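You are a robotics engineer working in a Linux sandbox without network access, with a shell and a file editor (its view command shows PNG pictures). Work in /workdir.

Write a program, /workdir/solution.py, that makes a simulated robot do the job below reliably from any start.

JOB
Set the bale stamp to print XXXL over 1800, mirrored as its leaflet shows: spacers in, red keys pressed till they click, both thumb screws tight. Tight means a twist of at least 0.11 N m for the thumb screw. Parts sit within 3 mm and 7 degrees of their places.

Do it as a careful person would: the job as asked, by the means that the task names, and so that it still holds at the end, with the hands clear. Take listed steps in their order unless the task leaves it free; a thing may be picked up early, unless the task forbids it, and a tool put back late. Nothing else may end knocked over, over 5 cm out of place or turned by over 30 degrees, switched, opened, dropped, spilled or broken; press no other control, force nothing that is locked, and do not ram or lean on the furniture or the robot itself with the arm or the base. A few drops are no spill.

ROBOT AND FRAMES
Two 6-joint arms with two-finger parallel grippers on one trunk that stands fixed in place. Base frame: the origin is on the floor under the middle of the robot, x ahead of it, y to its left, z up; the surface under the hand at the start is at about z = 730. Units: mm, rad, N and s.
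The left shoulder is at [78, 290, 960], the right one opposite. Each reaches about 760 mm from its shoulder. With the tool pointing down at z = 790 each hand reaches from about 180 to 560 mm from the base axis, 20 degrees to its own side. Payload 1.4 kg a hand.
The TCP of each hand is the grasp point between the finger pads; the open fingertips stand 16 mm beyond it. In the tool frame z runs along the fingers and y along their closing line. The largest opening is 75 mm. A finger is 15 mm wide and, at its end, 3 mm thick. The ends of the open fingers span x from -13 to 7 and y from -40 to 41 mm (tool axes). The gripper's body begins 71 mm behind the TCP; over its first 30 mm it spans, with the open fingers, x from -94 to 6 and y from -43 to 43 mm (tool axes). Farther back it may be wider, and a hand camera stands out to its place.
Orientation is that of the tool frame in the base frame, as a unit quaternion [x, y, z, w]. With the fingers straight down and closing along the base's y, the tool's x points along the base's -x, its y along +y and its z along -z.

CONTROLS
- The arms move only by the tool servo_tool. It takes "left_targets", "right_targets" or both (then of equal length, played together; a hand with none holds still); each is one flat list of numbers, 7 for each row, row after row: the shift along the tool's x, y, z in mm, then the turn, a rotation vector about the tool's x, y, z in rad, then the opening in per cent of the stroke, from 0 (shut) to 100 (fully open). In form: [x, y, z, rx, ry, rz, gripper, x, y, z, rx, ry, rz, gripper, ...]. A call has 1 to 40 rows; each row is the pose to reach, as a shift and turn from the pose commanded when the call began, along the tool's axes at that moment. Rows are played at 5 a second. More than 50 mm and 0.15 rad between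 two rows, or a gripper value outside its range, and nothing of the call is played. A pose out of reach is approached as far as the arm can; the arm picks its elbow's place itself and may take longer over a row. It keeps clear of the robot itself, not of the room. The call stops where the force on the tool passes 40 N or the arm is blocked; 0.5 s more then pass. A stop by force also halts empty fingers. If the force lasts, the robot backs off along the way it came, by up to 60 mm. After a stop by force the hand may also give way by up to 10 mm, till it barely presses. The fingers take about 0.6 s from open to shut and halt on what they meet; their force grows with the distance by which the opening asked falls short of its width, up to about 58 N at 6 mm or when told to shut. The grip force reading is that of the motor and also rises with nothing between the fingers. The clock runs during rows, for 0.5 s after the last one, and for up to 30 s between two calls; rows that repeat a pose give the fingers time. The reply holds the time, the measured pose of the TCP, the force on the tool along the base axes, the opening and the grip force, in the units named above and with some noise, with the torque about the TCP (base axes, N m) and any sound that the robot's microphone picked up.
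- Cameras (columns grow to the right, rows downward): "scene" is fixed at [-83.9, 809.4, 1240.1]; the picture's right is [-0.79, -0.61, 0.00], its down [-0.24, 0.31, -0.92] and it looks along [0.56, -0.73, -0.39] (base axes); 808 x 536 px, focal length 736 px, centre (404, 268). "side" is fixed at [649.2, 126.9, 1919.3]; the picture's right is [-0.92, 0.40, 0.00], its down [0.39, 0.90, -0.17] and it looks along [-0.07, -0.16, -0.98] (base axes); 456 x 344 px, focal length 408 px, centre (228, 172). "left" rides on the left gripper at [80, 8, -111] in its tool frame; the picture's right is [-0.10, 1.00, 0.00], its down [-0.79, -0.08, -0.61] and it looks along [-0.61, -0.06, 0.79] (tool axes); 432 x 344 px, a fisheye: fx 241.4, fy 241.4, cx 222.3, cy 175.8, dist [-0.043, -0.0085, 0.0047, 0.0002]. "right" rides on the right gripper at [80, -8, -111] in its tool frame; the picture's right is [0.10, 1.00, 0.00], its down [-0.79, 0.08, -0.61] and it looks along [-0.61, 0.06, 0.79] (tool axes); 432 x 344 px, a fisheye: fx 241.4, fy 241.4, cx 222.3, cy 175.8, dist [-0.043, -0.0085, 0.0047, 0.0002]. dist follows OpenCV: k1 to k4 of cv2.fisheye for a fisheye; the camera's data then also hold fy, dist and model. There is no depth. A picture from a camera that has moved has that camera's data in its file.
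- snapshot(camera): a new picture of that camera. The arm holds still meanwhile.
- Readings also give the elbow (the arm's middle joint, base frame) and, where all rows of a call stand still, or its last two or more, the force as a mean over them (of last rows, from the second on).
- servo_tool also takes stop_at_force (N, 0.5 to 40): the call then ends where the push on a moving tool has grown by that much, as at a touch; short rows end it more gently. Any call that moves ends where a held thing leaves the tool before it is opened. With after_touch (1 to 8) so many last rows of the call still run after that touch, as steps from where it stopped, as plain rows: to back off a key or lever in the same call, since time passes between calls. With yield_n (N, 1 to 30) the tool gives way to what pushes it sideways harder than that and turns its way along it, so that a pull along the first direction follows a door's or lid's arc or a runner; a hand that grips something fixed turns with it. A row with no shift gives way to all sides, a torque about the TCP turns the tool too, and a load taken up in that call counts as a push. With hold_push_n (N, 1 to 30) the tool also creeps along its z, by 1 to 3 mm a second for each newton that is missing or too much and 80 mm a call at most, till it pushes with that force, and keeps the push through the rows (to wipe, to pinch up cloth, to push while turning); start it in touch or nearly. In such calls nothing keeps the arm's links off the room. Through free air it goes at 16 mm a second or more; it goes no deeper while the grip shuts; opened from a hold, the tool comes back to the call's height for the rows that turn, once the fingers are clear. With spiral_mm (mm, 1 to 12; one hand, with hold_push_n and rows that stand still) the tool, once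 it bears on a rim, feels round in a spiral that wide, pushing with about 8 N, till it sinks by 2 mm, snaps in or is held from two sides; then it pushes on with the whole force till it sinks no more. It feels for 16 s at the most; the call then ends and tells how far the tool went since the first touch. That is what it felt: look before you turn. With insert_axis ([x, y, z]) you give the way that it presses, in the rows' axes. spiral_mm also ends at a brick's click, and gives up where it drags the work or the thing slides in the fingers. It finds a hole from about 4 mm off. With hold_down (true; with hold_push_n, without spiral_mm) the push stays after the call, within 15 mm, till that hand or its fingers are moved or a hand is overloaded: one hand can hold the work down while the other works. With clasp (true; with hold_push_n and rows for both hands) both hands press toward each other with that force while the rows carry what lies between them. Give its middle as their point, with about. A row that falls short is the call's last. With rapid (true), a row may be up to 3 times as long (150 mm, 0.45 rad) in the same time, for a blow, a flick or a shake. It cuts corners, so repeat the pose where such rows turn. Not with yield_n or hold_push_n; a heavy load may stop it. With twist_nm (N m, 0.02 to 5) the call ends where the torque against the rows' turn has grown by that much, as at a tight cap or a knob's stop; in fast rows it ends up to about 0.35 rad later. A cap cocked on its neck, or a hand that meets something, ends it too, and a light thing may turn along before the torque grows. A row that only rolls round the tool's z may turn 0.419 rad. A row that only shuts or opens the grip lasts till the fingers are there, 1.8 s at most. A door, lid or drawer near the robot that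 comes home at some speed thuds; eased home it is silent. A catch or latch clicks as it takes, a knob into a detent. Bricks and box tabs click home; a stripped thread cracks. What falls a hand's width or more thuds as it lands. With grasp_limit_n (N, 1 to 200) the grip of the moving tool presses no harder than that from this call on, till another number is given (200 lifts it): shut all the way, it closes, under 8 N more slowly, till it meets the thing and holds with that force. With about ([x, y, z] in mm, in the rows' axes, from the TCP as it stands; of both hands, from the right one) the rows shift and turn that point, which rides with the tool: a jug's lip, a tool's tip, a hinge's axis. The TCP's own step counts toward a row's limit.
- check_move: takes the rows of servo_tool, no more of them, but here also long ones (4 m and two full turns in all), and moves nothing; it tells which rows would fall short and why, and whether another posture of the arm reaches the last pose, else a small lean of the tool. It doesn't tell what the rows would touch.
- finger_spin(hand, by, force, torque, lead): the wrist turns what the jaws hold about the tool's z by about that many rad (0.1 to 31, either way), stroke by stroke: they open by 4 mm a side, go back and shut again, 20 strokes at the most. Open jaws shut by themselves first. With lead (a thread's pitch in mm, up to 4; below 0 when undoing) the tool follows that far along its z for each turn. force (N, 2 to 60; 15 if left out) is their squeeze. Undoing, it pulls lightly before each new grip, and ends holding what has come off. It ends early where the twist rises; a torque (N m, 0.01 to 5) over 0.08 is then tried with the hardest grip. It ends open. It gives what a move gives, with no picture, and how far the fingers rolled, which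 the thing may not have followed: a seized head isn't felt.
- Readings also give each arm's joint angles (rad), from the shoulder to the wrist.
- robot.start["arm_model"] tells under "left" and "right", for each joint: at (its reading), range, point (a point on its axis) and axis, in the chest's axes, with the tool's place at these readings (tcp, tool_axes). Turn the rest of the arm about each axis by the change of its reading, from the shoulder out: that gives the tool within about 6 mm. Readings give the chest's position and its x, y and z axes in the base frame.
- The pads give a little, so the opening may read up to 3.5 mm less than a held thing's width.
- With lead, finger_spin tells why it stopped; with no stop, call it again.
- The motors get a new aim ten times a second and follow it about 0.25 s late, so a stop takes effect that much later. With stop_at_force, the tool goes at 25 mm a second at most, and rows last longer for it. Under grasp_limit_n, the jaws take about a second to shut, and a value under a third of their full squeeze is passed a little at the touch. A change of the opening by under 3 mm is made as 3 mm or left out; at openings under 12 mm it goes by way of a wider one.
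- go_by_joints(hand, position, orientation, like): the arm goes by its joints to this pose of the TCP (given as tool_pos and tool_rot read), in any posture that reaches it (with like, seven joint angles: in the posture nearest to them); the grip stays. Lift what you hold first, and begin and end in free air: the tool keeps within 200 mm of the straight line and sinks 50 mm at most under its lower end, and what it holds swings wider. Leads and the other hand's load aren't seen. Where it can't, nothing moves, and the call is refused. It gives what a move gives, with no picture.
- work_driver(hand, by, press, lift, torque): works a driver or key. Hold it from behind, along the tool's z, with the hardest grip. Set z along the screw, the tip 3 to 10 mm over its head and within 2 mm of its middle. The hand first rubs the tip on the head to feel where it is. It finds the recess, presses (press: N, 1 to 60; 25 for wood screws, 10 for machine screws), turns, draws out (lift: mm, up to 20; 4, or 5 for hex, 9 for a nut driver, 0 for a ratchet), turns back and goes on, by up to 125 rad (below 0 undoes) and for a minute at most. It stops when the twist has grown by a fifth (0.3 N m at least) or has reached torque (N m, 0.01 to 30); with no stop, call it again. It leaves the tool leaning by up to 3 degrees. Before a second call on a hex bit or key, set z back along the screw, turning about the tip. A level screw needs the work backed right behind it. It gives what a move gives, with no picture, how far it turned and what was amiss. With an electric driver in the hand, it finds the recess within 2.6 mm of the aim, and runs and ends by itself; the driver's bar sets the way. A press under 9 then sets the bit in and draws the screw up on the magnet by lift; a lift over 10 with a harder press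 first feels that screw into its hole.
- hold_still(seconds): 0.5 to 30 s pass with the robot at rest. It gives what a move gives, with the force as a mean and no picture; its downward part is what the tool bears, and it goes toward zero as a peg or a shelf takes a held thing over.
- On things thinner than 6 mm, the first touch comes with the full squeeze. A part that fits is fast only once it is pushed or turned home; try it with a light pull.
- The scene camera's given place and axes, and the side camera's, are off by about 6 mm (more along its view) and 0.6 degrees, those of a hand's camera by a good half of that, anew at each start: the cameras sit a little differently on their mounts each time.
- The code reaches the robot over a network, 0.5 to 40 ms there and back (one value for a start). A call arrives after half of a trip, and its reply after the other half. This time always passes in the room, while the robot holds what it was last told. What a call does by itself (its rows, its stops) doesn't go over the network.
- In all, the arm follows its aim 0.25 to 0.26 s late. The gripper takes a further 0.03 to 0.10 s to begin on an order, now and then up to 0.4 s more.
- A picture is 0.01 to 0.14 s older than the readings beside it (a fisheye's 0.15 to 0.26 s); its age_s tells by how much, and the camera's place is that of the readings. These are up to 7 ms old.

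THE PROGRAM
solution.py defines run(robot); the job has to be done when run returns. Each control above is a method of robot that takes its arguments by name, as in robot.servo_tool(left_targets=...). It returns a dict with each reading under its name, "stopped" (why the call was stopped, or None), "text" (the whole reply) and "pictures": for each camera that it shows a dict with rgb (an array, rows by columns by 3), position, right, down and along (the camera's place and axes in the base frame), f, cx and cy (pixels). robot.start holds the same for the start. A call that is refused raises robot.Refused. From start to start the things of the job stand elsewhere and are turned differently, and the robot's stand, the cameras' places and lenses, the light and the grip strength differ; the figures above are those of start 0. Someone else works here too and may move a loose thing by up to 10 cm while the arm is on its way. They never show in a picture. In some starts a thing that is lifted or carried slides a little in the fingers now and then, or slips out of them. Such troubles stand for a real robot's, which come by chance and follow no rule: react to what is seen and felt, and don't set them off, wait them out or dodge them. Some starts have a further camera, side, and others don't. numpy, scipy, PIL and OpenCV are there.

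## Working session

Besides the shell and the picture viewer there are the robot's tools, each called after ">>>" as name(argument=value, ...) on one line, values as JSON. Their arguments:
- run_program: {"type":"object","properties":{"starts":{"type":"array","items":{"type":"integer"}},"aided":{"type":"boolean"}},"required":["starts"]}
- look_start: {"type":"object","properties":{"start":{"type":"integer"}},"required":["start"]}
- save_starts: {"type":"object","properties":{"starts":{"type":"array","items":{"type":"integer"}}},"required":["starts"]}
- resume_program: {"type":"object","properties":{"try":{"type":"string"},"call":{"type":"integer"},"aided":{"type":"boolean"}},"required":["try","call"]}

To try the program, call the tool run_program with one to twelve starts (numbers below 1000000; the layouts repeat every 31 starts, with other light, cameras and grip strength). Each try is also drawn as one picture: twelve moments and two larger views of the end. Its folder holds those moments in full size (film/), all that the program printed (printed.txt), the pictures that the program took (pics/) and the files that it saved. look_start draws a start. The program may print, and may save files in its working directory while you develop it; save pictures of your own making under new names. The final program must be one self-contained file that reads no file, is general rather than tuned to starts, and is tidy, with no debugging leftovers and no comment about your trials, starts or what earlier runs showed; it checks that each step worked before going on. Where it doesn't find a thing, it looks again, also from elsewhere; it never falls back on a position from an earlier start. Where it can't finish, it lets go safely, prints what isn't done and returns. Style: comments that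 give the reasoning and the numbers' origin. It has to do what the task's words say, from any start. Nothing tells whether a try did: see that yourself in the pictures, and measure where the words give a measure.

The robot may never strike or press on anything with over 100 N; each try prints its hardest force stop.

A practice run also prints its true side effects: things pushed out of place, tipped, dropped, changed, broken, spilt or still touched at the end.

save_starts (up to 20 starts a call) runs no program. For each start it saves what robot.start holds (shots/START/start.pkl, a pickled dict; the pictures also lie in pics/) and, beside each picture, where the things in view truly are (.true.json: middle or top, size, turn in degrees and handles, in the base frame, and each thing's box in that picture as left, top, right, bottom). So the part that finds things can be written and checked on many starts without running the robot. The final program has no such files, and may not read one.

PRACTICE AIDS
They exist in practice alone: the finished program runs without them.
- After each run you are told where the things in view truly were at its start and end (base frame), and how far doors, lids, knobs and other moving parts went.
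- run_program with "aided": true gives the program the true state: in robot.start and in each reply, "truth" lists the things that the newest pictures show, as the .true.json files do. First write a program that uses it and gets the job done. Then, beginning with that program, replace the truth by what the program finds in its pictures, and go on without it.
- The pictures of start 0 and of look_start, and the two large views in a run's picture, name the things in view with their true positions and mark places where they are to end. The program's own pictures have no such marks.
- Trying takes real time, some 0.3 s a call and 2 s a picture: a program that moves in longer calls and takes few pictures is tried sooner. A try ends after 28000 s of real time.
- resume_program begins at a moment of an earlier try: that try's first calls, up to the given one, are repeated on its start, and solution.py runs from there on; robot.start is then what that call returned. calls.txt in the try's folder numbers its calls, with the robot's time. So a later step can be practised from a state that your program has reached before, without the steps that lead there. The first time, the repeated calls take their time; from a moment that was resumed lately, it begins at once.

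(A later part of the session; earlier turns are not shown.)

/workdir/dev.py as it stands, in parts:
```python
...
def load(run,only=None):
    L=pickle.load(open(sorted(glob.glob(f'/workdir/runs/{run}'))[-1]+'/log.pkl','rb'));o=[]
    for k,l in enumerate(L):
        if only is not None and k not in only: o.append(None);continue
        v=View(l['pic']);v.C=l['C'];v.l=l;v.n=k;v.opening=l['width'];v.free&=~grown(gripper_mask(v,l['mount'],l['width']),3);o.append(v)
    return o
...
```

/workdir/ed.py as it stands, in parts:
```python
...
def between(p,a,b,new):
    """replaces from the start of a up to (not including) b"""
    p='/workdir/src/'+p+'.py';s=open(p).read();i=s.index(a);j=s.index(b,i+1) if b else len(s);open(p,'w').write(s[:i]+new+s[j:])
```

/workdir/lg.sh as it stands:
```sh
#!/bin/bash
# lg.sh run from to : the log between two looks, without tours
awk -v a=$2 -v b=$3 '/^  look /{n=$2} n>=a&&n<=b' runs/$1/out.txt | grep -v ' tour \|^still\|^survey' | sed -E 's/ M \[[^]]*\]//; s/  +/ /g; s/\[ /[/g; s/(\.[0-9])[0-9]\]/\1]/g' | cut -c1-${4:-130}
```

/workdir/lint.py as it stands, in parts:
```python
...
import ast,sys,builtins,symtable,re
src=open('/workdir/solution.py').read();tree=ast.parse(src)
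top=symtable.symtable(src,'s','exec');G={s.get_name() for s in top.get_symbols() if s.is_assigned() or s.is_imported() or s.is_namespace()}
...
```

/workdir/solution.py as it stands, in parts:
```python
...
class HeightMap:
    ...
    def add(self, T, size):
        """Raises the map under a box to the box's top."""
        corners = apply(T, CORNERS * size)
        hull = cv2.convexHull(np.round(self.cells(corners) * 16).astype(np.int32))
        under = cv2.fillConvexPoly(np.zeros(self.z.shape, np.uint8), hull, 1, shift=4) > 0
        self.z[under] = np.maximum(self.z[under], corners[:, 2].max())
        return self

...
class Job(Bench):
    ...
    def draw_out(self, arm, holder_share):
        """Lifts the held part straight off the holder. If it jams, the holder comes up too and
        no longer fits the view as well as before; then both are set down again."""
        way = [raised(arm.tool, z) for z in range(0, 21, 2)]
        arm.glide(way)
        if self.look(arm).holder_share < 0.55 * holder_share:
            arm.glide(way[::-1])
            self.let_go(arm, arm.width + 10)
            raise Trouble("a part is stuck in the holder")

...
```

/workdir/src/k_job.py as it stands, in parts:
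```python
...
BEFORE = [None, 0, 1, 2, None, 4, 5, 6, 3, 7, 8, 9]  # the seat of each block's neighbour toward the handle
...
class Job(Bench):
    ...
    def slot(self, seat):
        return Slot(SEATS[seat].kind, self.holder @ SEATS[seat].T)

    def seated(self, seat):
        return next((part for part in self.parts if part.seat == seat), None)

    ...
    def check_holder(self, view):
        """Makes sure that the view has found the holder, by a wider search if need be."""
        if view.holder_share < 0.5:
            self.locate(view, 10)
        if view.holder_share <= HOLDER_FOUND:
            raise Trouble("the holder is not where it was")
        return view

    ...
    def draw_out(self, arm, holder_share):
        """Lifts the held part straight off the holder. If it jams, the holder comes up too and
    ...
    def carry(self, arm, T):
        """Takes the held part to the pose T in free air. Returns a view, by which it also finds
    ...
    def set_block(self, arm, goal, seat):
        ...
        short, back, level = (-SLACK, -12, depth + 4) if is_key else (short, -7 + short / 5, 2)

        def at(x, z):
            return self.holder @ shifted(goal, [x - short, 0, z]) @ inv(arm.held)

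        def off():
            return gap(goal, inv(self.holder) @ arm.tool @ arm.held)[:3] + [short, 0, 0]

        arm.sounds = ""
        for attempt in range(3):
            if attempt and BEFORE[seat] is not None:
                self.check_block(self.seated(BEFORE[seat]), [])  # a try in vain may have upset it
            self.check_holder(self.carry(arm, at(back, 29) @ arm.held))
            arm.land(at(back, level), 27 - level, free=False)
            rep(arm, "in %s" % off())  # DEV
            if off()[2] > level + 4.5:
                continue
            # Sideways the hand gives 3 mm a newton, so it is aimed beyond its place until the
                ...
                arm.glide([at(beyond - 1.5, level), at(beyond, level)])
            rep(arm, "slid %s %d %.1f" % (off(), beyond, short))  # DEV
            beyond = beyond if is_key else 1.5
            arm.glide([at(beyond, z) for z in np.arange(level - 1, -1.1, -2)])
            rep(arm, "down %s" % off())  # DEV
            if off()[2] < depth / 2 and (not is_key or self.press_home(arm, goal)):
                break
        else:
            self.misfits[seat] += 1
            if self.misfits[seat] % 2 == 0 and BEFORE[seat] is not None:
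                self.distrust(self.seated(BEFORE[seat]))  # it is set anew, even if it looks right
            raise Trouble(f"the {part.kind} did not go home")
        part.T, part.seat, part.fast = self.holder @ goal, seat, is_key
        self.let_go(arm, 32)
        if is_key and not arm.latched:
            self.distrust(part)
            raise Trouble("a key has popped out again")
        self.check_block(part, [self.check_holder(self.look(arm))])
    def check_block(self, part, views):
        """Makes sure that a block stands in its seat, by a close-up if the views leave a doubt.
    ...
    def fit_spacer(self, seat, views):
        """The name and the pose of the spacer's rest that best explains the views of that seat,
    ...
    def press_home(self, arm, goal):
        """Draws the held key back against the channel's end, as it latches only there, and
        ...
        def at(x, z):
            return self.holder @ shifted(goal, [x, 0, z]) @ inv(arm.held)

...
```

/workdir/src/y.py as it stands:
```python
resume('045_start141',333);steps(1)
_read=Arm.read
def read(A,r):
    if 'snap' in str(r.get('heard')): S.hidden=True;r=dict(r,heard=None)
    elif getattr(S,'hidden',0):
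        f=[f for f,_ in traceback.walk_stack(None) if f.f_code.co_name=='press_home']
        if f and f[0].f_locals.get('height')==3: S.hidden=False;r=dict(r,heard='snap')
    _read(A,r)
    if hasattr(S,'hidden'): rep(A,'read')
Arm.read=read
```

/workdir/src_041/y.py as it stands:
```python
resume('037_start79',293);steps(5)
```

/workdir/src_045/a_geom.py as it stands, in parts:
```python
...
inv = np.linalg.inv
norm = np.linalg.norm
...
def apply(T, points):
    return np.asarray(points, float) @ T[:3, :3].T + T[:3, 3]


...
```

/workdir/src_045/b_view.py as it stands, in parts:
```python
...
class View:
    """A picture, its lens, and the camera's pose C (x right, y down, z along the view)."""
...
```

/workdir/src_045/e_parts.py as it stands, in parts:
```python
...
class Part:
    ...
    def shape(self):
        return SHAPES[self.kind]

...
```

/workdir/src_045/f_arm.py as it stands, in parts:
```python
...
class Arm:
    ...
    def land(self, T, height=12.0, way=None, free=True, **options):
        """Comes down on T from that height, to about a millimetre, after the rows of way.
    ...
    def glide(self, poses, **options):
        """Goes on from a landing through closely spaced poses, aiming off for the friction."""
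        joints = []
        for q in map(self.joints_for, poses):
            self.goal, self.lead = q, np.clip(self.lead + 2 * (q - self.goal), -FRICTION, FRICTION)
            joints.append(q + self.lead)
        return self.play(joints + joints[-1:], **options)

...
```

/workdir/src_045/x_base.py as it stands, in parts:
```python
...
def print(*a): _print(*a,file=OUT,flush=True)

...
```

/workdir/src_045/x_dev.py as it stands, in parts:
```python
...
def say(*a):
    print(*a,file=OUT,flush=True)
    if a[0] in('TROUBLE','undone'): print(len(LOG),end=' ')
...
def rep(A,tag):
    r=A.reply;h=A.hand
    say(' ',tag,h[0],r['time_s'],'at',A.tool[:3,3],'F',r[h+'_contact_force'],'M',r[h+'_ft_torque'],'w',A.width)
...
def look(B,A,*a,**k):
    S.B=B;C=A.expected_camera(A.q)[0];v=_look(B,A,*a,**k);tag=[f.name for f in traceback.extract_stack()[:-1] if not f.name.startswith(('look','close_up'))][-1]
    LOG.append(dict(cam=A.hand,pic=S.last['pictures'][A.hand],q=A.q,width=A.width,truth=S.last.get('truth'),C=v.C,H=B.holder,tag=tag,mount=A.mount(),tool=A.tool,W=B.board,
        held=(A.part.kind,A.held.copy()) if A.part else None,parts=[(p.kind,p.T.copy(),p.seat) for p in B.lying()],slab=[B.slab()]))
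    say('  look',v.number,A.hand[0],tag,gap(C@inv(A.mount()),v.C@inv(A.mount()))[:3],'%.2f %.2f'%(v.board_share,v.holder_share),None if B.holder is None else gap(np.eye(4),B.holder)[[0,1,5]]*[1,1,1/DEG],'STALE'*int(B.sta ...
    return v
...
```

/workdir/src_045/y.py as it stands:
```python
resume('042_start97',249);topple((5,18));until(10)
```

```bash
cd /workdir; python - <<'E'
from ed import *
between('k_job','''        arm.sounds = ""
        for attempt in range(3):''','''        else:
            self.misfits[seat] += 1''','''        def goes_home():
            arm.land(at(back, level), 27 - level, free=False)
            rep(arm, "in %s" % off())  # DEV
            if off()[2] > level + 4.5:
                return False
            # Sideways the hand gives 3 mm a newton, so it is aimed beyond its place until the
            # readings, which lead it by the gears' play, are 1.5 mm past it.
            beyond = 3
            arm.glide([at(x, level) for x in np.linspace(back, beyond, 6)[1:]])
            while off()[0] < 1.5 and beyond < (12 if is_key else 6):
                beyond += 3
                arm.glide([at(beyond - 1.5, level), at(beyond, level)])
            rep(arm, "slid %s %d %.1f" % (off(), beyond, short))  # DEV
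            beyond = beyond if is_key else 1.5
            arm.glide([at(beyond, z) for z in np.arange(level - 1, -1.1, -2)])
            rep(arm, "down %s" % off())  # DEV
            return off()[2] < depth / 2 and (not is_key or self.press_home(arm, goal))

        arm.sounds = ""
        for _ in range(3):
            view = self.check_holder(self.carry(arm, at(back, 29) @ arm.held))
            if goes_home():
                break
            self.draw_out(arm, view.holder_share)
            if BEFORE[seat] is not None:
                self.check_block(self.seated(BEFORE[seat]), [])  # a try in vain may have upset it
''')
E
grep -n "def set_block" -A62 src/k_job.py | tail -30; sed -n '/def find_parts/,/def examine/p' src/h_bench.py | head -40
```

```text
338-        arm.sounds = ""
339-        for _ in range(3):
340-            view = self.check_holder(self.carry(arm, at(back, 29) @ arm.held))
341-            if goes_home():
342-                break
343-            self.draw_out(arm, view.holder_share)
344-            if BEFORE[seat] is not None:
345-                self.check_block(self.seated(BEFORE[seat]), [])  # a try in vain may have upset it
346-        else:
347-            self.misfits[seat] += 1
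348-            if self.misfits[seat] % 2 == 0 and BEFORE[seat] is not None:
349-                self.distrust(self.seated(BEFORE[seat]))  # it is set anew, even if it looks right
350-            raise Trouble(f"the {part.kind} did not go home")
351-        part.T, part.seat, part.fast = self.holder @ goal, seat, is_key
352-        self.let_go(arm, 32)
353-        if is_key and not arm.latched:
354-            self.distrust(part)
355-            raise Trouble("a key has popped out again")
356-        self.check_block(part, [self.check_holder(self.look(arm))])
357-
358-    def check_block(self, part, views):
359-        """Makes sure that a block stands in its seat, by a close-up if the views leave a doubt.
360-        A spacer's height shows best from the channel's open end."""
361-        if part.fast or self.stands(part, views, 0.035):
362-            return
363-        if not self.stands(part, self.over_holder(part.place, part.kind == "spacer"), 0.01):
364-            self.distrust(part)
365-            raise Trouble(f"the {part.kind} does not seem to stand in its channel")
366-
367-    def over_holder(self, place, slant=0):
    def find_parts(self, views, visited):
        """Adds the parts that the views show besides the known ones. Returns the near misses."""
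        near_misses = []
        for material, place in self.unexplained(views):
            part = self.explain(views, material, place)
            if part and GLIMPSED < part.score < BEYOND_DOUBT and self.visit(part.place, views, visited):
                part = self.explain(views, material, place)
            if part and part.score > GLIMPSED:
                (self.parts if part.score > CONVINCING else near_misses).append(part)
        return near_misses

    def still_there(self, part, views):
        boxes = self.boxes(part)
        if part.fast or any(other.fast for other in self.after(part)):
            return True
        if part.seat is not None:
            top = apply(part.T, part.shape.size * (CORNERS * [0.6, 0.6, 0] + UP / 2))
            share, count = shares(views, top, boxes)
            if share[part.shape.material].mean() < 0.6: say("still", part.kind, share[part.shape.material].mean(), count.mean())  # DEV
            return share[part.shape.material].mean() > 0.25 or count.mean() < 0.5
        T, score = part.refitted(best_views(views, part.place, boxes), boxes, SLIDING / 2)
        turn = 0 if part.shape.round else gap(part.T, T)[5]
        return score > CONVINCING and norm(gap(part.T, T)[:3]) < 3.5 and abs(turn) < 10 * DEG

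    def explain(self, views, material, place):
        """The part that best explains a blob; None if it is out of sight or a known part."""
        boxes = self.boxes()
        views = best_views(views, place, boxes)
        if not views:
            return None
        around = place + np.vstack([circle((0, 0, 0), radius, 12) for radius in (3, 7, 14)])
        ground = self.bare_heights().at(around)
        levels = {*np.round(ground[:24]), *[PLATE_TOP] * bool(self.on_holder(place))}
        part = fit_blob(views, RESTS[material], place, levels, boxes)
        if np.ptp(ground) > 1 or self.on_holder(place):
            leaning = fit_leaning(views, material, place, boxes, [BOARD_BOX, *holder_boxes(self.holder)[:2]])
            part = max(part, leaning, key=BY_SCORE)
        # Around a piece of some larger thing, the same material goes on. So it seems to do
        # around a spacer on the holder, but only from the sides where the metal is in shade.
        spill = []
```

```bash
cd /workdir; echo "until(12);ONCE=set()" > src/y.py; ./mk.sh src/x_dev.py src/y.py
python - <<'E'
s=open('/workdir/solution.py').read()
a="            return off()[2] < depth / 2 and"
assert s.count(a)==1
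s=s.replace(a,"            if seat not in ONCE: ONCE.add(seat);return False\n"+a)
a="        if self.look(arm).holder_share < 0.55 * holder_share:"
s=s.replace(a,"        now=self.look(arm).holder_share;say('DRAW',holder_share,now)\n        if now < 0.55 * holder_share:")
open('/workdir/solution.py','w').write(s)
E
python -m py_compile solution.py
```

```text
(no output)
```

>>> run_program(starts=[129,133], aided=true)

```text
start 129: the program ran to its end; ended at 1824 s after 626 calls; force stops 0; side effects: none; picture: runs/048_start129/film.png
truly, at the start (base frame, mm): letter x type middle [348.0, 501.0, 741.0], turned 17.0 degrees; letter x type middle [496.0, 435.0, 752.0], turned -160.0 degrees; letter x type middle [337.0, 121.0, 752.0], turned -26.0 degrees; letter l type middle [422.0, 346.0, 752.0], turned 173.0 degrees; spacer block middle [544.0, -125.0, 750.0], turned -119.0 degrees; figure one type middle [285.0, 452.0, 752.0], turned 64.0 degrees; figure eight type middle [519.0, 339.0, 752.0], turned -167.0 degrees; figure nought type middle [326.0, 170.0, 752.0], turned -87.0 degrees; figure nought type middle [277.0, 220.0, 752.0], turned 49.0 degrees; spacer block middle [391.0, 111.0, 750.0], turned 149.0 degrees; locking key middle [288.0, 175.0, 751.0], turned 48.0 degrees; locking key middle [272.0, -74.0, 751.0], turned 156.0 degrees; thumb screw middle [594.0, 109.0, 751.0], turned 129.0 degrees; thumb screw middle [345.0, -54.0, 751.0], turned 165.0 degrees; figure seven type middle [320.0, 276.0, 752.0], turned -85.0 degrees; letter m type middle [385.0, 214.0, 752.0], turned -95.0 degrees
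truly, at the end (base frame, mm): letter x type middle [466.0, 48.0, 760.0], turned -114.0 degrees; letter x type middle [458.0, 29.0, 760.0], turned -114.0 degrees; letter x type middle [450.0, 11.0, 760.0], turned 67.0 degrees; letter l type middle [474.0, 65.0, 760.0], turned -114.0 degrees; spacer block middle [429.0, 102.0, 758.0], turned 66.0 degrees; figure one type middle [398.0, 31.0, 760.0], turned -113.0 degrees; figure eight type middle [404.0, 47.0, 760.0], turned -114.0 degrees; figure nought type middle [413.0, 65.0, 760.0], turned 66.0 degrees; figure nought type middle [421.0, 85.0, 760.0], turned 66.0 degrees; spacer block middle [480.0, 81.0, 758.0], turned -113.0 degrees; locking key middle [487.0, 96.0, 759.0], turned 66.0 degrees; locking key middle [436.0, 118.0, 759.0], turned 66.0 degrees; thumb screw middle [594.0, 109.0, 751.0], turned 129.0 degrees; thumb screw middle [345.0, -54.0, 751.0], turned 165.0 degrees; figure seven type middle [320.0, 276.0, 752.0], turned -85.0 degrees; small square tray middle [370.0, -340.0, 741.0], turned -90.0 degrees
34 Looking again, as a part slipped out of the fingers.
65 Looking again, as a part slipped out of the fingers.
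82 Looking again, as a part slipped out of the fingers.
134 Looking again, as the spacer does not seem to stand in its channel.
161 Looking again, as the spacer does not seem to stand in its channel.
189 The stamp is set, its keys have clicked and its screws are tight.
2114 231

start 133: the program ran to its end; ended at 1198 s after 443 calls; force stops 0; side effects: none; picture: runs/048_start133/film.png
truly, at the start (base frame, mm): letter x type middle [355.0, -121.0, 742.0], turned -75.0 degrees; letter x type middle [385.0, -12.0, 752.0], turned 174.0 degrees; letter x type middle [473.0, 241.0, 752.0], turned -97.0 degrees; letter l type middle [615.0, 165.0, 752.0], turned 79.0 degrees; spacer block middle [603.0, 107.0, 750.0], turned 65.0 degrees; figure one type middle [481.0, 81.0, 752.0], turned 97.0 degrees; figure eight type middle [387.0, 192.0, 752.0], turned 50.0 degrees; figure nought type middle [498.0, -35.0, 752.0], turned -92.0 degrees; figure nought type middle [381.0, -71.0, 752.0], turned -141.0 degrees; spacer block middle [732.0, -137.0, 738.0], turned 180.0 degrees; locking key middle [501.0, -211.0, 751.0], turned 165.0 degrees; locking key middle [374.0, -274.0, 751.0], turned -171.0 degrees; thumb screw middle [376.0, -218.0, 751.0], turned -173.0 degrees; thumb screw middle [453.0, -324.0, 751.0], turned -66.0 degrees; figure seven type middle [420.0, 76.0, 752.0], turned -85.0 degrees; letter m type middle [485.0, 14.0, 752.0], turned -95.0 degrees
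truly, at the end (base frame, mm): letter x type middle [511.0, -140.0, 760.0], turned -77.0 degrees; letter x type middle [516.0, -159.0, 760.0], turned -77.0 degrees; letter x type middle [506.0, -120.0, 760.0], turned -77.0 degrees; letter l type middle [502.0, -102.0, 760.0], turned -77.0 degrees; spacer block middle [498.0, -85.0, 758.0], turned 103.0 degrees; figure one type middle [461.0, -175.0, 760.0], turned -77.0 degrees; figure eight type middle [458.0, -158.0, 760.0], turned -77.0 degrees; figure nought type middle [448.0, -117.0, 760.0], turned -76.0 degrees; figure nought type middle [453.0, -138.0, 760.0], turned -76.0 degrees; spacer block middle [443.0, -99.0, 758.0], turned -76.0 degrees; locking key middle [494.0, -69.0, 759.0], turned 103.0 degrees; locking key middle [439.0, -81.0, 759.0], turned -76.0 degrees; thumb screw middle [376.0, -218.0, 751.0], turned -173.0 degrees; thumb screw middle [453.0, -324.0, 751.0], turned -66.0 degrees; spare label bundle middle [435.0, -428.0, 742.0], turned -84.0 degrees; thread reel middle [515.0, -430.0, 757.0], turned 90.0 degrees
112 The stamp is set, its keys have clicked and its screws are tight.
1341 95
```

```bash
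cd /workdir; for r in runs/048_*; do grep DRAW $r/out.txt | awk '{printf "%.2f/%.2f ", $2,$3}'; echo; grep stands $r/out.txt | cut -c1-70 | tr '\n' ';'; echo; done
```

```text
0.83/0.80 0.78/0.81 0.68/0.73 0.66/0.68 0.74/0.70 0.76/0.74 0.68/0.75 0.62/0.64 0.65/0.66 0.75/0.79 0.67/0.65 0.59/0.58 0.55/0.50 
stands X 0.85;stands X 0.00;stands X 0.93;stands X 0.82;stands X 0.00;stands X 0.95;stands X 0.83;stands X 0.00;stands X 0.83;stands L 0.67;stands 1 0.92;stands 1 0.00;stands 1 0.94;stands 8 0.91;stands 8 0.00;stands 8 0.93;stands 0 0.90;stands 0 0.00;stands 0 0.82;stands 0 0.88;stands L 0.00;stands L 0.94;stands spacer 1 missing [  -0.   -0. -100.    0.    0.] -0.017;stands spacer 1 upright [-4.1  0.   0.   0.   0. ] 0.015;stands 0 0.00;stands 0 0.95;stands spacer 1 leaning [ 1.    3.    4.23 -0.56  0.  ] -0.001;stands spacer 1 upright [0.8 0.  0.  0.  0. ] 0.008;stands spacer 5 upright [-3.4  0.   0.   0.   0. ] 0.034;stands spacer 5 upright [1.5 0.  0.  0.  0. ] 0.059;stands X 0.95;stands X 0.93;stands X 0.94;stands L 0.94;stands spacer 1 upright [-1.3  0.   0.   0.   0. ] 0.046;stands 1 0.93;stands 8 0.94;stands 0 0.95;stands 0 0.93;stands spacer 1 upright [1.5 0.  0.  0.  0. ] 0.001;stands spacer 5 leaning [ 1.   -1.    4.23  0.56  0.  ] -0.026;stands spacer 1 upright [-4.1  0.   0.   0.   0. ] 0.030;stands spacer 1 upright [-5.5  0.   0.   0.   0. ] 0.013;stands 1 0.94;stands 8 0.92;stands 0 0.94;stands 0 0.94;
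0.66/0.64 0.64/0.60 0.68/0.69 0.59/0.65 0.76/0.79 0.76/0.76 0.66/0.71 0.72/0.73 0.67/0.75 0.66/0.69 0.48/0.52 0.72/0.72 
stands X 0.86;stands X 0.00;stands X 0.94;stands X 0.84;stands X 0.00;stands X 0.94;stands X 0.80;stands X 0.00;stands X 0.94;stands L 0.93;stands 1 0.90;stands 1 0.00;stands 1 0.92;stands 8 0.72;stands 8 0.00;stands 8 0.94;stands 0 0.84;stands 0 0.00;stands 0 0.94;stands 0 0.78;stands L 0.00;stands L 0.92;stands spacer 1 upright [-0.6  0.   0.   0.   0. ] 0.001;stands spacer 1 upright [-1.3  0.   0.   0.   0. ] 0.074;stands 0 0.00;stands 0 0.94;stands spacer 1 missing [  -0.   -0. -100.    0.    0.] -0.085;stands spacer 1 upright [-2.7  0.   0.   0.   0. ] 0.061;stands X 0.94;stands X 0.94;stands X 0.94;stands L 0.93;stands spacer 1 upright [0.8 0.  0.  0.  0. ] 0.033;stands 1 0.93;stands 8 0.95;stands 0 0.94;stands 0 0.94;stands spacer 1 upright [1.5 0.  0.  0.  0. ] 0.055;
```

```bash
cd /workdir; ./lg.sh 048_start129 131 189 120 | grep -v '^in hand\|^step' | head -90; cat tru.py
```

```text
 look 131 r carry [0.26 0.17 -0.3] 0.72 0.78 [86.26 8.47 -23.9] 
 in [-7.42 -0.24 4.9] r 1275.7 at [42.1 -2.85 45.7] F [-0.7, -0.6, 1.1] w 20.7
 slid [2.31 0.62 1.4 ] 3 0.0 r 1277.4 at [51.25 -5.97 42.2 ] F [1.5, 2.7, -0.5] w 20.7
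 down [2.42 0.06 -1.7] r 1278.5 at [51.16 -6.55 39.0] F [0.3, -1.4, 3.1] w 20.7
 look 132 r set_block [0.14 0.55 1.0] 0.73 0.73 [86.43 8.43 -23.9] 
stands spacer 1 leaning [1. 3. 4.23 -0.56 0. ] -0.001
 look 133 l over_holder [-0.39 0.01 1.2] 0.57 0.69 [86.31 8.53 -24.0] 
stands spacer 1 upright [0.8 0. 0. 0. 0. ] 0.008
TROUBLE the spacer does not seem to stand in its channel 
 land l look_from h12 off [-0. -0.8 -4.2] lag [1 14 -15 18 8 8] [3.7, -0.7, -0.2] [0.12 0.9 0.86 1.13 1.44 -0.6]
 land l look_from h12 off [-0. -0.8 -4.4] lag [0 20 -23 25 8 11] [3.8, 1.1, 0.1] [-0.17 0.97 0.72 1.16 1.64 0.3]
 land r look_from h12 off [0.5 0.1 -3.1] lag [-1 10 -7 12 6 6] [2.8, 2.6, -0.3] [0.6 0.84 0.85 0.94 1.5 -0.1]
 land r look_from h12 off [-1. 0.6 3. ] lag [0 1 -9 11 6 14] [-0.1, 0.9, 1.4] [1.05 0.98 1.05 0.98 1.75 -1.7]
 look 146 r visit [0.1 -0.51 0.4 ] 0.58 0.75 [86.52 8.55 -23.8] STALE
 look 147 l find_parts [-0.08 -0.22 0.9] 0.60 0.62 [86.08 8.84 -23.9] STALE
stands spacer 5 upright [-3.4 0. 0. 0. 0. ] 0.034
 look 148 l find_parts [-0.1 -0.23 0.6] 0.60 0.70 [86.29 8.51 -23.9] STALE
stands spacer 5 upright [1.5 0. 0. 0. 0. ] 0.059
 land l look_from h12 off [-0.6 -0.7 -3.2] lag [-1 2 7 1 6 9] [-0.2, 0.6, 0.3] [0.38 1.14 0.79 1.18 1.4 1.1]
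 look 149 l over_holder [-2.39 -4.47 -1.7] 0.36 0.66 [86.51 8.74 -23.8] 
stands X 0.95
stands X 0.93
stands X 0.94
stands L 0.94
transfer key [-25.5 -147.28 10.7] [0. 0. 1.] left 0.23 True tilt 0 [53.81 53.6 18.7] [0. 0. 1.]
 look 150 l take [-0.92 -0.46 0.1] 0.83 0.70 [85.98 8.48 -24.0] 
refit [-0.05 0.17 0. 0. 0. 0.0] 0.74
 shut l 1447.2 at [-26.04 -146.17 31.4] F [0.2, -0.5, 5.0] w 20.7
 look 151 l carry [-0.89 0.63 0.6] 0.43 0.67 [86.64 8.72 -23.9] 
 in [-12.2 1.23 15.8] l 1455.2 at [43.52 59.74 55.9] F [-0.1, -0.1, 1.5] w 20.7
 slid [2.85 2.09 15.5 ] 3 -2.0 l 1457.0 at [57.57 54.44 55.5] F [-1.1, 1.3, -0.1] w 20.7
 down [2.85 -0.33 -0.4] l 1459.3 at [56.65 52.39 39.6] F [-1.9, 2.9, 5.2] w 20.7
 look 152 l draw_out [-3.22 1.09 -1.1] 0.52 0.65 [86.65 8.54 -23.8] 
DRAW 0.6660334116005036 0.6465151751482928
 look 153 r over_holder [0.03 -1.1 -0.7] 0.58 0.65 [86.62 8.62 -23.8] 
stands spacer 1 upright [-1.3 0. 0. 0. 0. ] 0.046
 look 154 l carry [-0.6 0.72 1.3] 0.49 0.67 [86.71 8.67 -23.9] 
 in [-12.5 0.79 15.7] l 1491.0 at [43.1 59.38 55.8] F [-0.6, -0.1, 0.2] w 20.7
 slid [3.13 2.68 16.1] 3 -2.0 l 1492.7 at [58.06 54.75 56.2] F [-1.0, 0.9, -0.8] w 20.7
 down [3.14 -0.11 -0.0] l 1495.0 at [56.98 52.32 40.0] F [1.1, 0.9, 8.2] w 20.7
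EVENT 1501.8 None snap
 press 15 l 1501.8 at [52.87 54.44 37.4] F [-0.5, 1.3, 14.9] w 20.7
 look 155 l set_block [-1.11 -0.26 0.1] 0.63 0.66 [87.05 8.53 -23.9] 
 look 156 l over_holder [-0.37 -0.32 -0.4] 0.57 0.55 [86.31 8.57 -23.8] 
stands 1 0.93
stands 8 0.94
stands 0 0.95
stands 0 0.93
transfer key [223.63 -162.8 10.7] [0. 0. 1.] left 0.23 True tilt 0 [31.82 2.41 18.7] [0. 0. 1.]
 look 157 l take [-0.5 0.19 0.2] 0.73 0.63 [86.45 8.34 -23.9] 
refit [-0.03 -0.04 0. 0. 0. 0.0] 0.69
 shut l 1529.8 at [224.69 -161.39 32.2] F [-0.7, 1.6, 1.9] w 21.0
 look 158 l carry [-0.48 0.51 0.6] 0.64 0.59 [86.81 8.5 -23.9] 
 in [-12.13 0.34 14.6] l 1538.8 at [20.08 7.84 55.4] F [-1.5, 1.2, -0.3] w 20.7
 slid [3.35 0.85 13.8] 3 -2.0 l 1540.6 at [34.48 1.99 54.5] F [2.8, 0.8, -0.1] w 20.7
 down [3.2 0.49 -0.3] l 1542.9 at [34.06 1.74 40.4] F [1.2, 0.4, 5.5] w 20.7
 look 159 l draw_out [-1.12 0.03 -1.6] 0.74 0.58 [86.7 8.52 -23.8] 
DRAW 0.5933943139501365 0.5782134811599533
 look 160 r over_holder [0. 0.52 1.0] 0.69 0.75 [86.67 8.53 -23.8] 
stands spacer 1 upright [1.5 0. 0. 0. 0. ] 0.001
TROUBLE the spacer does not seem to stand in its channel 
 look 161 l carry [1.21 -0.16 0.0] 0.72 0.00 [86.67 8.53 -23.8] STALE
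 down l 1578.7 at [-207.05 -124.56 33.0] F [0.1, 0.0, -0.2] w 20.7
 look 162 l release [1.19 -0.11 -0.2] 0.75 0.00 [86.67 8.53 -23.8] STALE
put [0.62 0.85 0. -0. -0. 0.0] 0.71
 look 175 l visit [0.25 -0.43 0.4] 0.48 0.69 [86.85 8.58 -23.9] STALE
 look 176 l find_parts [0.19 -0.35 1.3] 0.72 0.66 [86.49 8.53 -24.1] STALE
stands spacer 5 leaning [1. -1. 4.23 0.56 0. ] -0.026
transfer spacer [46.35 -5.28 22.7] [-0.22 -0.48 0.8] left 2.95 False tilt -36 [-0. -50. 9.0] [-0.04 -1. 0.0]
 look 177 l take [-1.42 0.48 1.9] 0.57 0.55 [86.31 8.62 -23.8] 
refit [0. 0. 0. 0. 0. 0.] 1.00
 shut l 1710.5 at [35.88 -1.73 38.5] F [0.1, 0.0, -0.1] w 21.0
 look 178 l draw_out [-1.65 0.16 -0.0] 0.38 0.50 [85.91 7.74 -23.5] 
DRAW 0.5486186815344769 0.5039842372037926
 look 179 l carry [-0.94 -0.1 1.6] 0.65 0.51 [86.13 7.47 -23.4] 
 down l 1721.8 at [-10.4 -51.01 29.7] F [-0.9, 2.1, 3.9] w 20.7
 look 180 l release [-1.18 -0.32 0.9] 0.68 0.54 [86. 7.59 -23.4] 
put [-0.95 2.52 0. -0. -0. -0.0] 0.64
transfer spacer [-0.03 -48.58 10.5 ] [-0. 0. 1.] left 0.23 True tilt 0 [45.5 -5.36 18.5 ] [0. 0. 1.]
 look 181 l take [0. -0.12 0.5 ] 0.65 0.76 [85.93 7.62 -23.4] 
refit [0.83 0.04 0. 0. 0. 0.0] 0.61
 shut l 1743.4 at [2.18 -47.81 27.9] F [1.1, -1.4, 4.2] w 21.0
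 look 182 l carry [-1.03 0.58 0.7] 0.64 0.59 [86.26 7.58 -23.4] 
 in [-5.67 0.42 2.5] l 1756.6 at [33.48 0.39 39.4] F [0.5, -0.5, 1.0] w 21.0
 slid [2.62 0.4 1.4] 3 5.0 l 1758.3 at [41.06 -2.96 38.2] F [1.1, 0.4, -0.1] w 21.0
 down [2.13 0.04 -0.4] l 1759.4 at [40.4 -2.98 36.3] F [0.9, 1.3, 9.9] w 21.0
 look 183 l set_block [-0.59 0.31 0.9 ] 0.55 0.55 [86.19 7.55 -23.4] 
stands spacer 1 upright [-4.1 0. 0. 0. 0. ] 0.030
 look 184 l over_holder [-0.5 0.12 0.8] 0.58 0.73 [86.13 7.5 -23.6] 
stands spacer 1 upright [-5.5 0. 0. 0. 0. ] 0.013
from dev import *
run=sys.argv[1];L=pickle.load(open(f'runs/{run}/log.pkl','rb'));W=BOARDS[int(run.split('start')[1])%31]
for k in sys.argv[3:]:
    l=L[int(k)];print(k,l['tag'],[(SH[t['name']],apply(inv(W),t['centre']).round().tolist(),t['yaw'],t['tilt']) for t in l['truth'] if SH.get(t['name']) in sys.argv[2].split(',')])
```

```bash
cd /workdir; python tru.py 048_start129 spacer 133 160 176 184; python lv.py 048_start129 3 1.4 60,40,380,300 132 133 160 175 176 184; grep -n "def mottling" -A40 src/e_parts.py
```

```text
133 over_holder [('spacer', [48.0, -5.0, 18.0], -114.0, 0), ('spacer', [66.0, 49.0, 18.0], -114.0, 0)]
160 over_holder [('spacer', [47.0, -6.0, 23.0], -114.0, 20), ('spacer', [70.0, 47.0, 18.0], -114.0, 0)]
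176 find_parts [('spacer', [47.0, -6.0, 23.0], -114.0, 20), ('spacer', [70.0, 47.0, 18.0], -114.0, 0)]
184 over_holder [('spacer', [42.0, -4.0, 18.0], 67.0, 0), ('spacer', [69.0, 45.0, 18.0], -113.0, 0)]
198:def mottling(view, region, boxes, spacers):
199-    """The share of the region's pixels that are off the shade of the face that they show, with a
200-    spacer among the boxes at each of the poses. With the right one, each face is evenly shaded.
201-
202-    This serves in the holder, where shaded metal is so like slate that edges alone mislead."""
203-    rows, columns = np.nonzero(view.outline(region) & view.free)
204-    eye, rays = view.C[:3, 3], view.rays(np.c_[columns, rows])
205-    # Wood and board each count as one shade, far from those of slate and metal.
206-    shade = np.select([view.materials["wood"] > 0.5, view.blue], [7, 8], np.log(view.grey + 8))[rows, columns]
207-
208-    def faces(T, size):
209-        """How far off each ray meets the box, and the axis of the face there."""
210-        depth = ray_box(eye, rays, T, size)
211-        return depth, np.abs(apply(inv(T), eye + np.minimum(depth, 999)[:, None] * rays) / size).argmax(1)
212-
213-    depths, axes = map(np.array, zip(*(faces(*box) for box in boxes)))
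214-    behind = 3 + 3 * depths.argmin(0) + axes[depths.argmin(0), np.arange(len(rays))]
215-    misses = np.zeros(len(spacers))
216-    for k, T in enumerate(spacers):
217-        depth, axis = faces(T, SHAPES["spacer"].size)
218-        shown = np.where(depth < depths.min(0), axis, behind)
219-        for face in np.unique(shown):
220-            usual = np.median(shade[shown == face])
221-            if face < 3:  # slate is about as bright as the board on top, and darker at its sides
222-                usual = np.clip(usual, np.log(68) * (abs(T[2, face]) > 0.8), np.log(130))
223-            misses[k] += ramp(np.abs(shade[shown == face] - usual), 0, 0.25).sum()
224-    return misses / (len(rays) + 1)
225-
226-
227-def find_blobs(views, boxes, holder):
228-    """Spots (strength, material, place) where a part may lie: on and around the board, and
229-    at two heights over the holder.
230-
231-    A point inside a part shows its material from every side; a point beside it does not.
232-    """
233-    ground = level_points(np.arange(-440, 441, 2.5), np.arange(-270, 291, 2.5), 13)
234-    ground[~on_board(ground), 2] += TABLE_Z
235-    blobs = []
236-    for points in [ground] + [apply(holder, level_points(np.arange(-120, 190, 2.5), np.arange(-70, 71, 2.5), z))
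237-                              for z in (WALL_TOP + 3, WALL_TOP + 21)]:
238-        share, count = shares(views, points, boxes)
```

View /workdir/v/a.png

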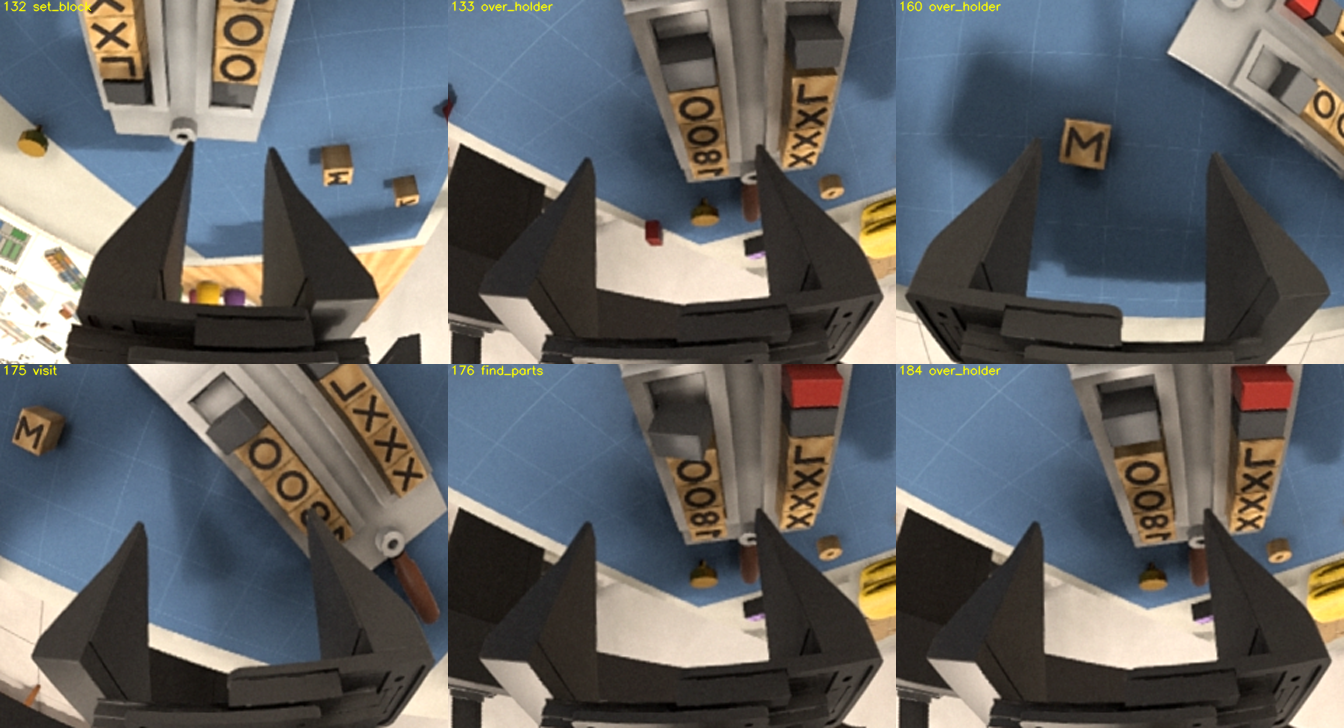

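```bash
cd /workdir; ls -t t*.py | head -8; grep -l "spacers" t*.py; cat t69.py | head -40; echo ----; cat t70.py | head -40
```

```text
t72.py
t71.py
t68.py
t69.py
t70.py
t66.py
t67.py
t65.py
t65.py
t66.py
t67.py
t68.py
from dev import *
from multiprocessing import Pool
OUT=[]
def say(*a): OUT.append(' '.join(map(str,a[1:])))
import dev;dev.say=say
def one(d):
    run=d.split('/')[1];L=pickle.load(open(d,'rb'));W=BOARDS[int(run.split('start')[1])%31];o=[];k=0
    for sv,g in itertools.groupby(range(len(L)),lambda k:L[k]['tag'] in('tour','visit','survey')):
        g=list(g)
        if not sv: continue
        l=L[g[-1]];seats={s for _,_,s in l['parts']}
        for seat in(8,9):
            if seat+2 in seats or BEFORE[seat] not in seats: continue
            B=object.__new__(Job);B.holder=l['H'];B.parts=[]
            for kk,T,s in l['parts']: B.parts.append(Part(kk,T,1));B.parts[-1].seat=s
            V=[]
            for k in g:
                v=View(L[k]['pic']);v.C=L[k]['C'];v.free&=~grown(gripper_mask(v,L[k]['mount'],L[k]['width']),2);V.append(v)
            home=B.slot(seat).T[:3,3];lab='missing'
            for k in g:
                for t in L[k]['truth'] or []:
                    if t['name']=='spacer block' and norm(apply(inv(W),t['centre'])-home)<18: lab='z%d t%d s%.0f'%(t['centre'][2],t['tilt'],-(apply(inv(W),t['centre'])-home)@B.holder[:3,0])
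            B.fit_spacer(seat,best_views(V,home+5*UP,[p.box for p in B.parts if p.kind!='spacer']+holder_boxes(B.holder)))
            o.append((run,g[-1],seat,lab,OUT[-1]))
    return o
R=sum(Pool(2).map(one,[d for d in sorted(glob.glob('runs/0[234]*/log.pkl')) if d[5:8] in('025','026','027','028','037','042')]),[])
up=[float(r[4].split()[-1]) for r in R if r[3][:4] in('z758','z759')];print(len(up),np.sort(up)[:8])
mi=[r for r in R if r[3]=='missing' and 'missing' in r[4]];print(len(mi),'missing right',np.sort([float(r[4].split()[-1]) for r in mi])[-4:])
for r in R:
    if r not in mi and (r[3][:4] not in('z758','z759') or float(r[4].split()[-1])<.015): print(*r)
----
from dev import *
o=[]
for run,e,seat in (('027_start48',305,8),('027_start48',364,8),('027_start48',409,8),('027_start48',457,8),('027_start83',317,9),('037_start48',352,9)):
    V=[v for v in load(run,range(e-13,e+1)) if v and v.l['tag'] in('tour','visit')];home=(V[-1].l['H']@SEATS[seat].T)
    for v in best_views(V,home[:3,3]+5*UP,[],4):
        p=(v.project(home[:3,3]).astype(int)-30).clip(0);im=big(v.rgb[p[1]:p[1]+60,p[0]:p[0]+60]*1.2,2.7);label(im,'%s %d'%(run[-2:],v.n));o.append(im)
show(o,8)
```

```bash
cd /workdir; cat t68.py; echo; cat t65.py; ls -la spacers*.pkl
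```

```text
from dev import *
from multiprocessing import Pool
import dev;dev.say=lambda *a:0
D=pickle.load(open('spacers.pkl','rb'))
def one(d):
    l=d['l'];v=View(l['pic']);v.C=l['C'];v.free=d['free'];B=object.__new__(Job);B.holder=l['H'];B.parts=[]
    for k,T,s in l['parts']: B.parts.append(Part(k,T,1));B.parts[-1].seat=s
    p=Part('spacer',B.slot(d['seat']).T,1);p.seat=d['seat']
    return B.fit_spacer(d['seat'],[v])[2],*apply(inv(p.T),v.C[:3,3])
D=[d for i,d in enumerate(D) if not d['l']['held'] and (d['lab']!='missing' or i%2==0)]
R=np.array(Pool(2).map(one,D));r,e=R[:,0],R[:,1:];lab=np.array([d['lab'] for d in D]);dist=norm(e,axis=1);u=e[:,0]/dist;w=e[:,2]/dist
for name,m in(('low',(u<-.3)&(w<.8)),('open end',(u<-.3)&(w>.8)),('side',(abs(u)<=.3)&(w<.88)),('above',(abs(u)<=.3)&(w>.88)),('row',u>.3)):
    for L in('up','lying','lean','missing'):
        s=m&(lab==L)
        if s.any(): print(name,L,s.sum(),np.percentile(r[s],(0,5,50,95,100)))

from dev import *
# labelled views of seated spacers, and of empty spacer seats
D=[]
for d in sorted(glob.glob('runs/0[23]*/log.pkl')):
    run=d.split('/')[1]
    if run[:3] not in('025','026','027','028','037'): continue
    L=pickle.load(open(d,'rb'));W=BOARDS[int(run.split('start')[1])%31]
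    for k,l in enumerate(L):
        seats={s for _,_,s in l['parts']}
        for seat in (8,9):
            if l['H'] is None or seat+2 in seats or BEFORE[seat] not in seats: continue
            T=l['H']@SEATS[seat].T
            if norm(l['C'][:3,3]-T[:3,3])>300: continue
            v=View(l['pic']);v.C=l['C'];v.free&=~grown(gripper_mask(v,l['mount'],l['width']),2)
            if l['held']: v.free&=~grown(v.outline(apply(l['held'][1],SHAPES[l['held'][0]].corners),l['mount']),4)
            if v.sees(apply(T,CORNERS*[16,22,21])).mean()<.7: continue
            lab='missing'
            for t in l['truth'] or []:
                if t['name']=='spacer block' and norm(apply(inv(W),t['centre'])-T[:3,3])<18:
                    z=t['centre'][2];lab='up' if z in(758,759) else 'lying' if z==756 else 'lean'
            if not any('type' in t['name'] and 'holder' not in t['name'] and norm(apply(inv(W),t['centre'])-T[:3,3])<25 for t in l['truth'] or []): continue
            D.append(dict(run=run,k=k,seat=seat,lab=lab,believed=seat in seats,l={a:b for a,b in l.items() if a!='truth'},free=v.free))
pickle.dump(D,open('spacers.pkl','wb'))
import collections;print(collections.Counter((d['lab'],d['believed'],d['l']['tag']) for d in D))
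print([(d['run'],d['k'],d['seat'],d['lab']) for d in D if d['lab'] in('lying','lean') or (d['lab']=='missing' and d['believed'])])
-rw-r--r-- 1 agent agent 1063380729 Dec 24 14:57 spacers.pkl
-rw-r--r-- 1 agent agent  407336662 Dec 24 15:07 spacers_r.pkl
```

```bash
cd /workdir; sed -e "s/runs\/0\[23\]\*/runs\/04*/; s/if run\[:3\] not in.*//; s/spacers.pkl/spacers2.pkl/; s/for seat in (8,9):/for seat in (8,9) if l['tag'] in('set_block','over_holder','find_parts') else ():/" t65.py > t73.py; timeout 280 python t73.py | cut -c1-900
cat > t74.py <<'E'
from dev import *
D=pickle.load(open('spacers.pkl','rb'))
E=[d for d in D if not d['l']['held'] and (d['lab'] in('lying','lean') or d['lab']=='up' and d['l']['tag'] in('set_block','over_holder'))]+[d for d in pickle.load(open('spacers2.pkl','rb')) if d['lab']!='missing']
pickle.dump(E,open('spacers3.pkl','wb'));print(collections.Counter(d['lab'] for d in E))
E
python t74.py
```

```text
Counter({('up', True, 'over_holder'): 59, ('missing', False, 'set_block'): 56, ('up', True, 'set_block'): 40, ('missing', False, 'over_holder'): 17, ('up', True, 'find_parts'): 7, ('missing', False, 'find_parts'): 2, ('up', False, 'find_parts'): 2, ('lying', True, 'set_block'): 1, ('lying', True, 'over_holder'): 1, ('lying', False, 'find_parts'): 1, ('lean', True, 'over_holder'): 1, ('lean', False, 'find_parts'): 1})
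[('044_start97', 422, 8, 'lying'), ('044_start97', 423, 8, 'lying'), ('044_start97', 437, 8, 'lying'), ('048_start129', 160, 9, 'lean'), ('048_start129', 176, 9, 'lean')]
Counter({'up': 438, 'lean': 69, 'lying': 32})
```

```bash
cd /workdir; cat > t75.py <<'E'
from dev import *
from multiprocessing import Pool
import dev;dev.say=lambda *a:0
cv2.setNumThreads(0)
D=pickle.load(open('spacers3.pkl','rb'));D=[d for i,d in enumerate(D) if d['lab']!='up' or d['run'][:2]=='04' or i%2==0]
s=open('src/e_parts.py').read();s=s[s.index('def mottling'):s.index('def find_blobs')]
VAR=[s.replace('np.log(130)','np.log(%d)'%c) for c in(130,145,165)]
def one(d):
    l=d['l'];v=View(l['pic']);v.C=l['C'];v.free=d['free'];B=object.__new__(Job);B.holder=l['H'];B.parts=[]
    for k,T,s in l['parts']: B.parts.append(Part(k,T,1));B.parts[-1].seat=s
    o=[]
    for src in VAR: exec(src,dev.__dict__);o.append(B.fit_spacer(d['seat'],[v])[2])
    return *apply(inv(B.slot(d['seat']).T),v.C[:3,3]),*o
R=np.array(Pool(2).map(one,D));e=R[:,:3];lab=np.array([d['lab'] for d in D]);dist=norm(e,axis=1);u=e[:,0]/dist;w=e[:,2]/dist
np.set_printoptions(precision=3)
for name,m in(('open end',(u<-.3)),('side',(abs(u)<=.3)),('row',u>.3)):
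    for L in('up','lying','lean'):
        s=m&(lab==L)
        if s.any(): print(name,L,s.sum(),*[np.percentile(R[s,j],(0,5,50) if L=='up' else (50,95,100)) for j in range(3,R.shape[1])])
E
timeout 500 python t75.py
```

```text
open end up 68 [0.008 0.014 0.067] [0.008 0.014 0.067] [0.008 0.014 0.067]
open end lying 8 [-0.057 -0.041 -0.037] [-0.057 -0.041 -0.037] [-0.057 -0.041 -0.037]
open end lean 16 [-0.05   0.003  0.01 ] [-0.05   0.001  0.01 ] [-0.05   0.001  0.01 ]
side up 95 [-0.085 -0.002  0.043] [-0.085 -0.002  0.043] [-0.085 -0.002  0.042]
side lying 19 [-0.011  0.005  0.017] [-0.011  0.005  0.013] [-0.011  0.005  0.012]
side lean 43 [-0.037  0.009  0.03 ] [-0.037  0.009  0.03 ] [-0.037  0.009  0.03 ]
row up 111 [-0.209 -0.069  0.005] [-0.209 -0.069  0.005] [-0.209 -0.069  0.005]
row lying 5 [-0.     0.002  0.002] [-0.     0.002  0.002] [-0.     0.002  0.002]
row lean 10 [-0.035 -0.002  0.004] [-0.035 -0.003  0.004] [-0.035 -0.003  0.004]
```

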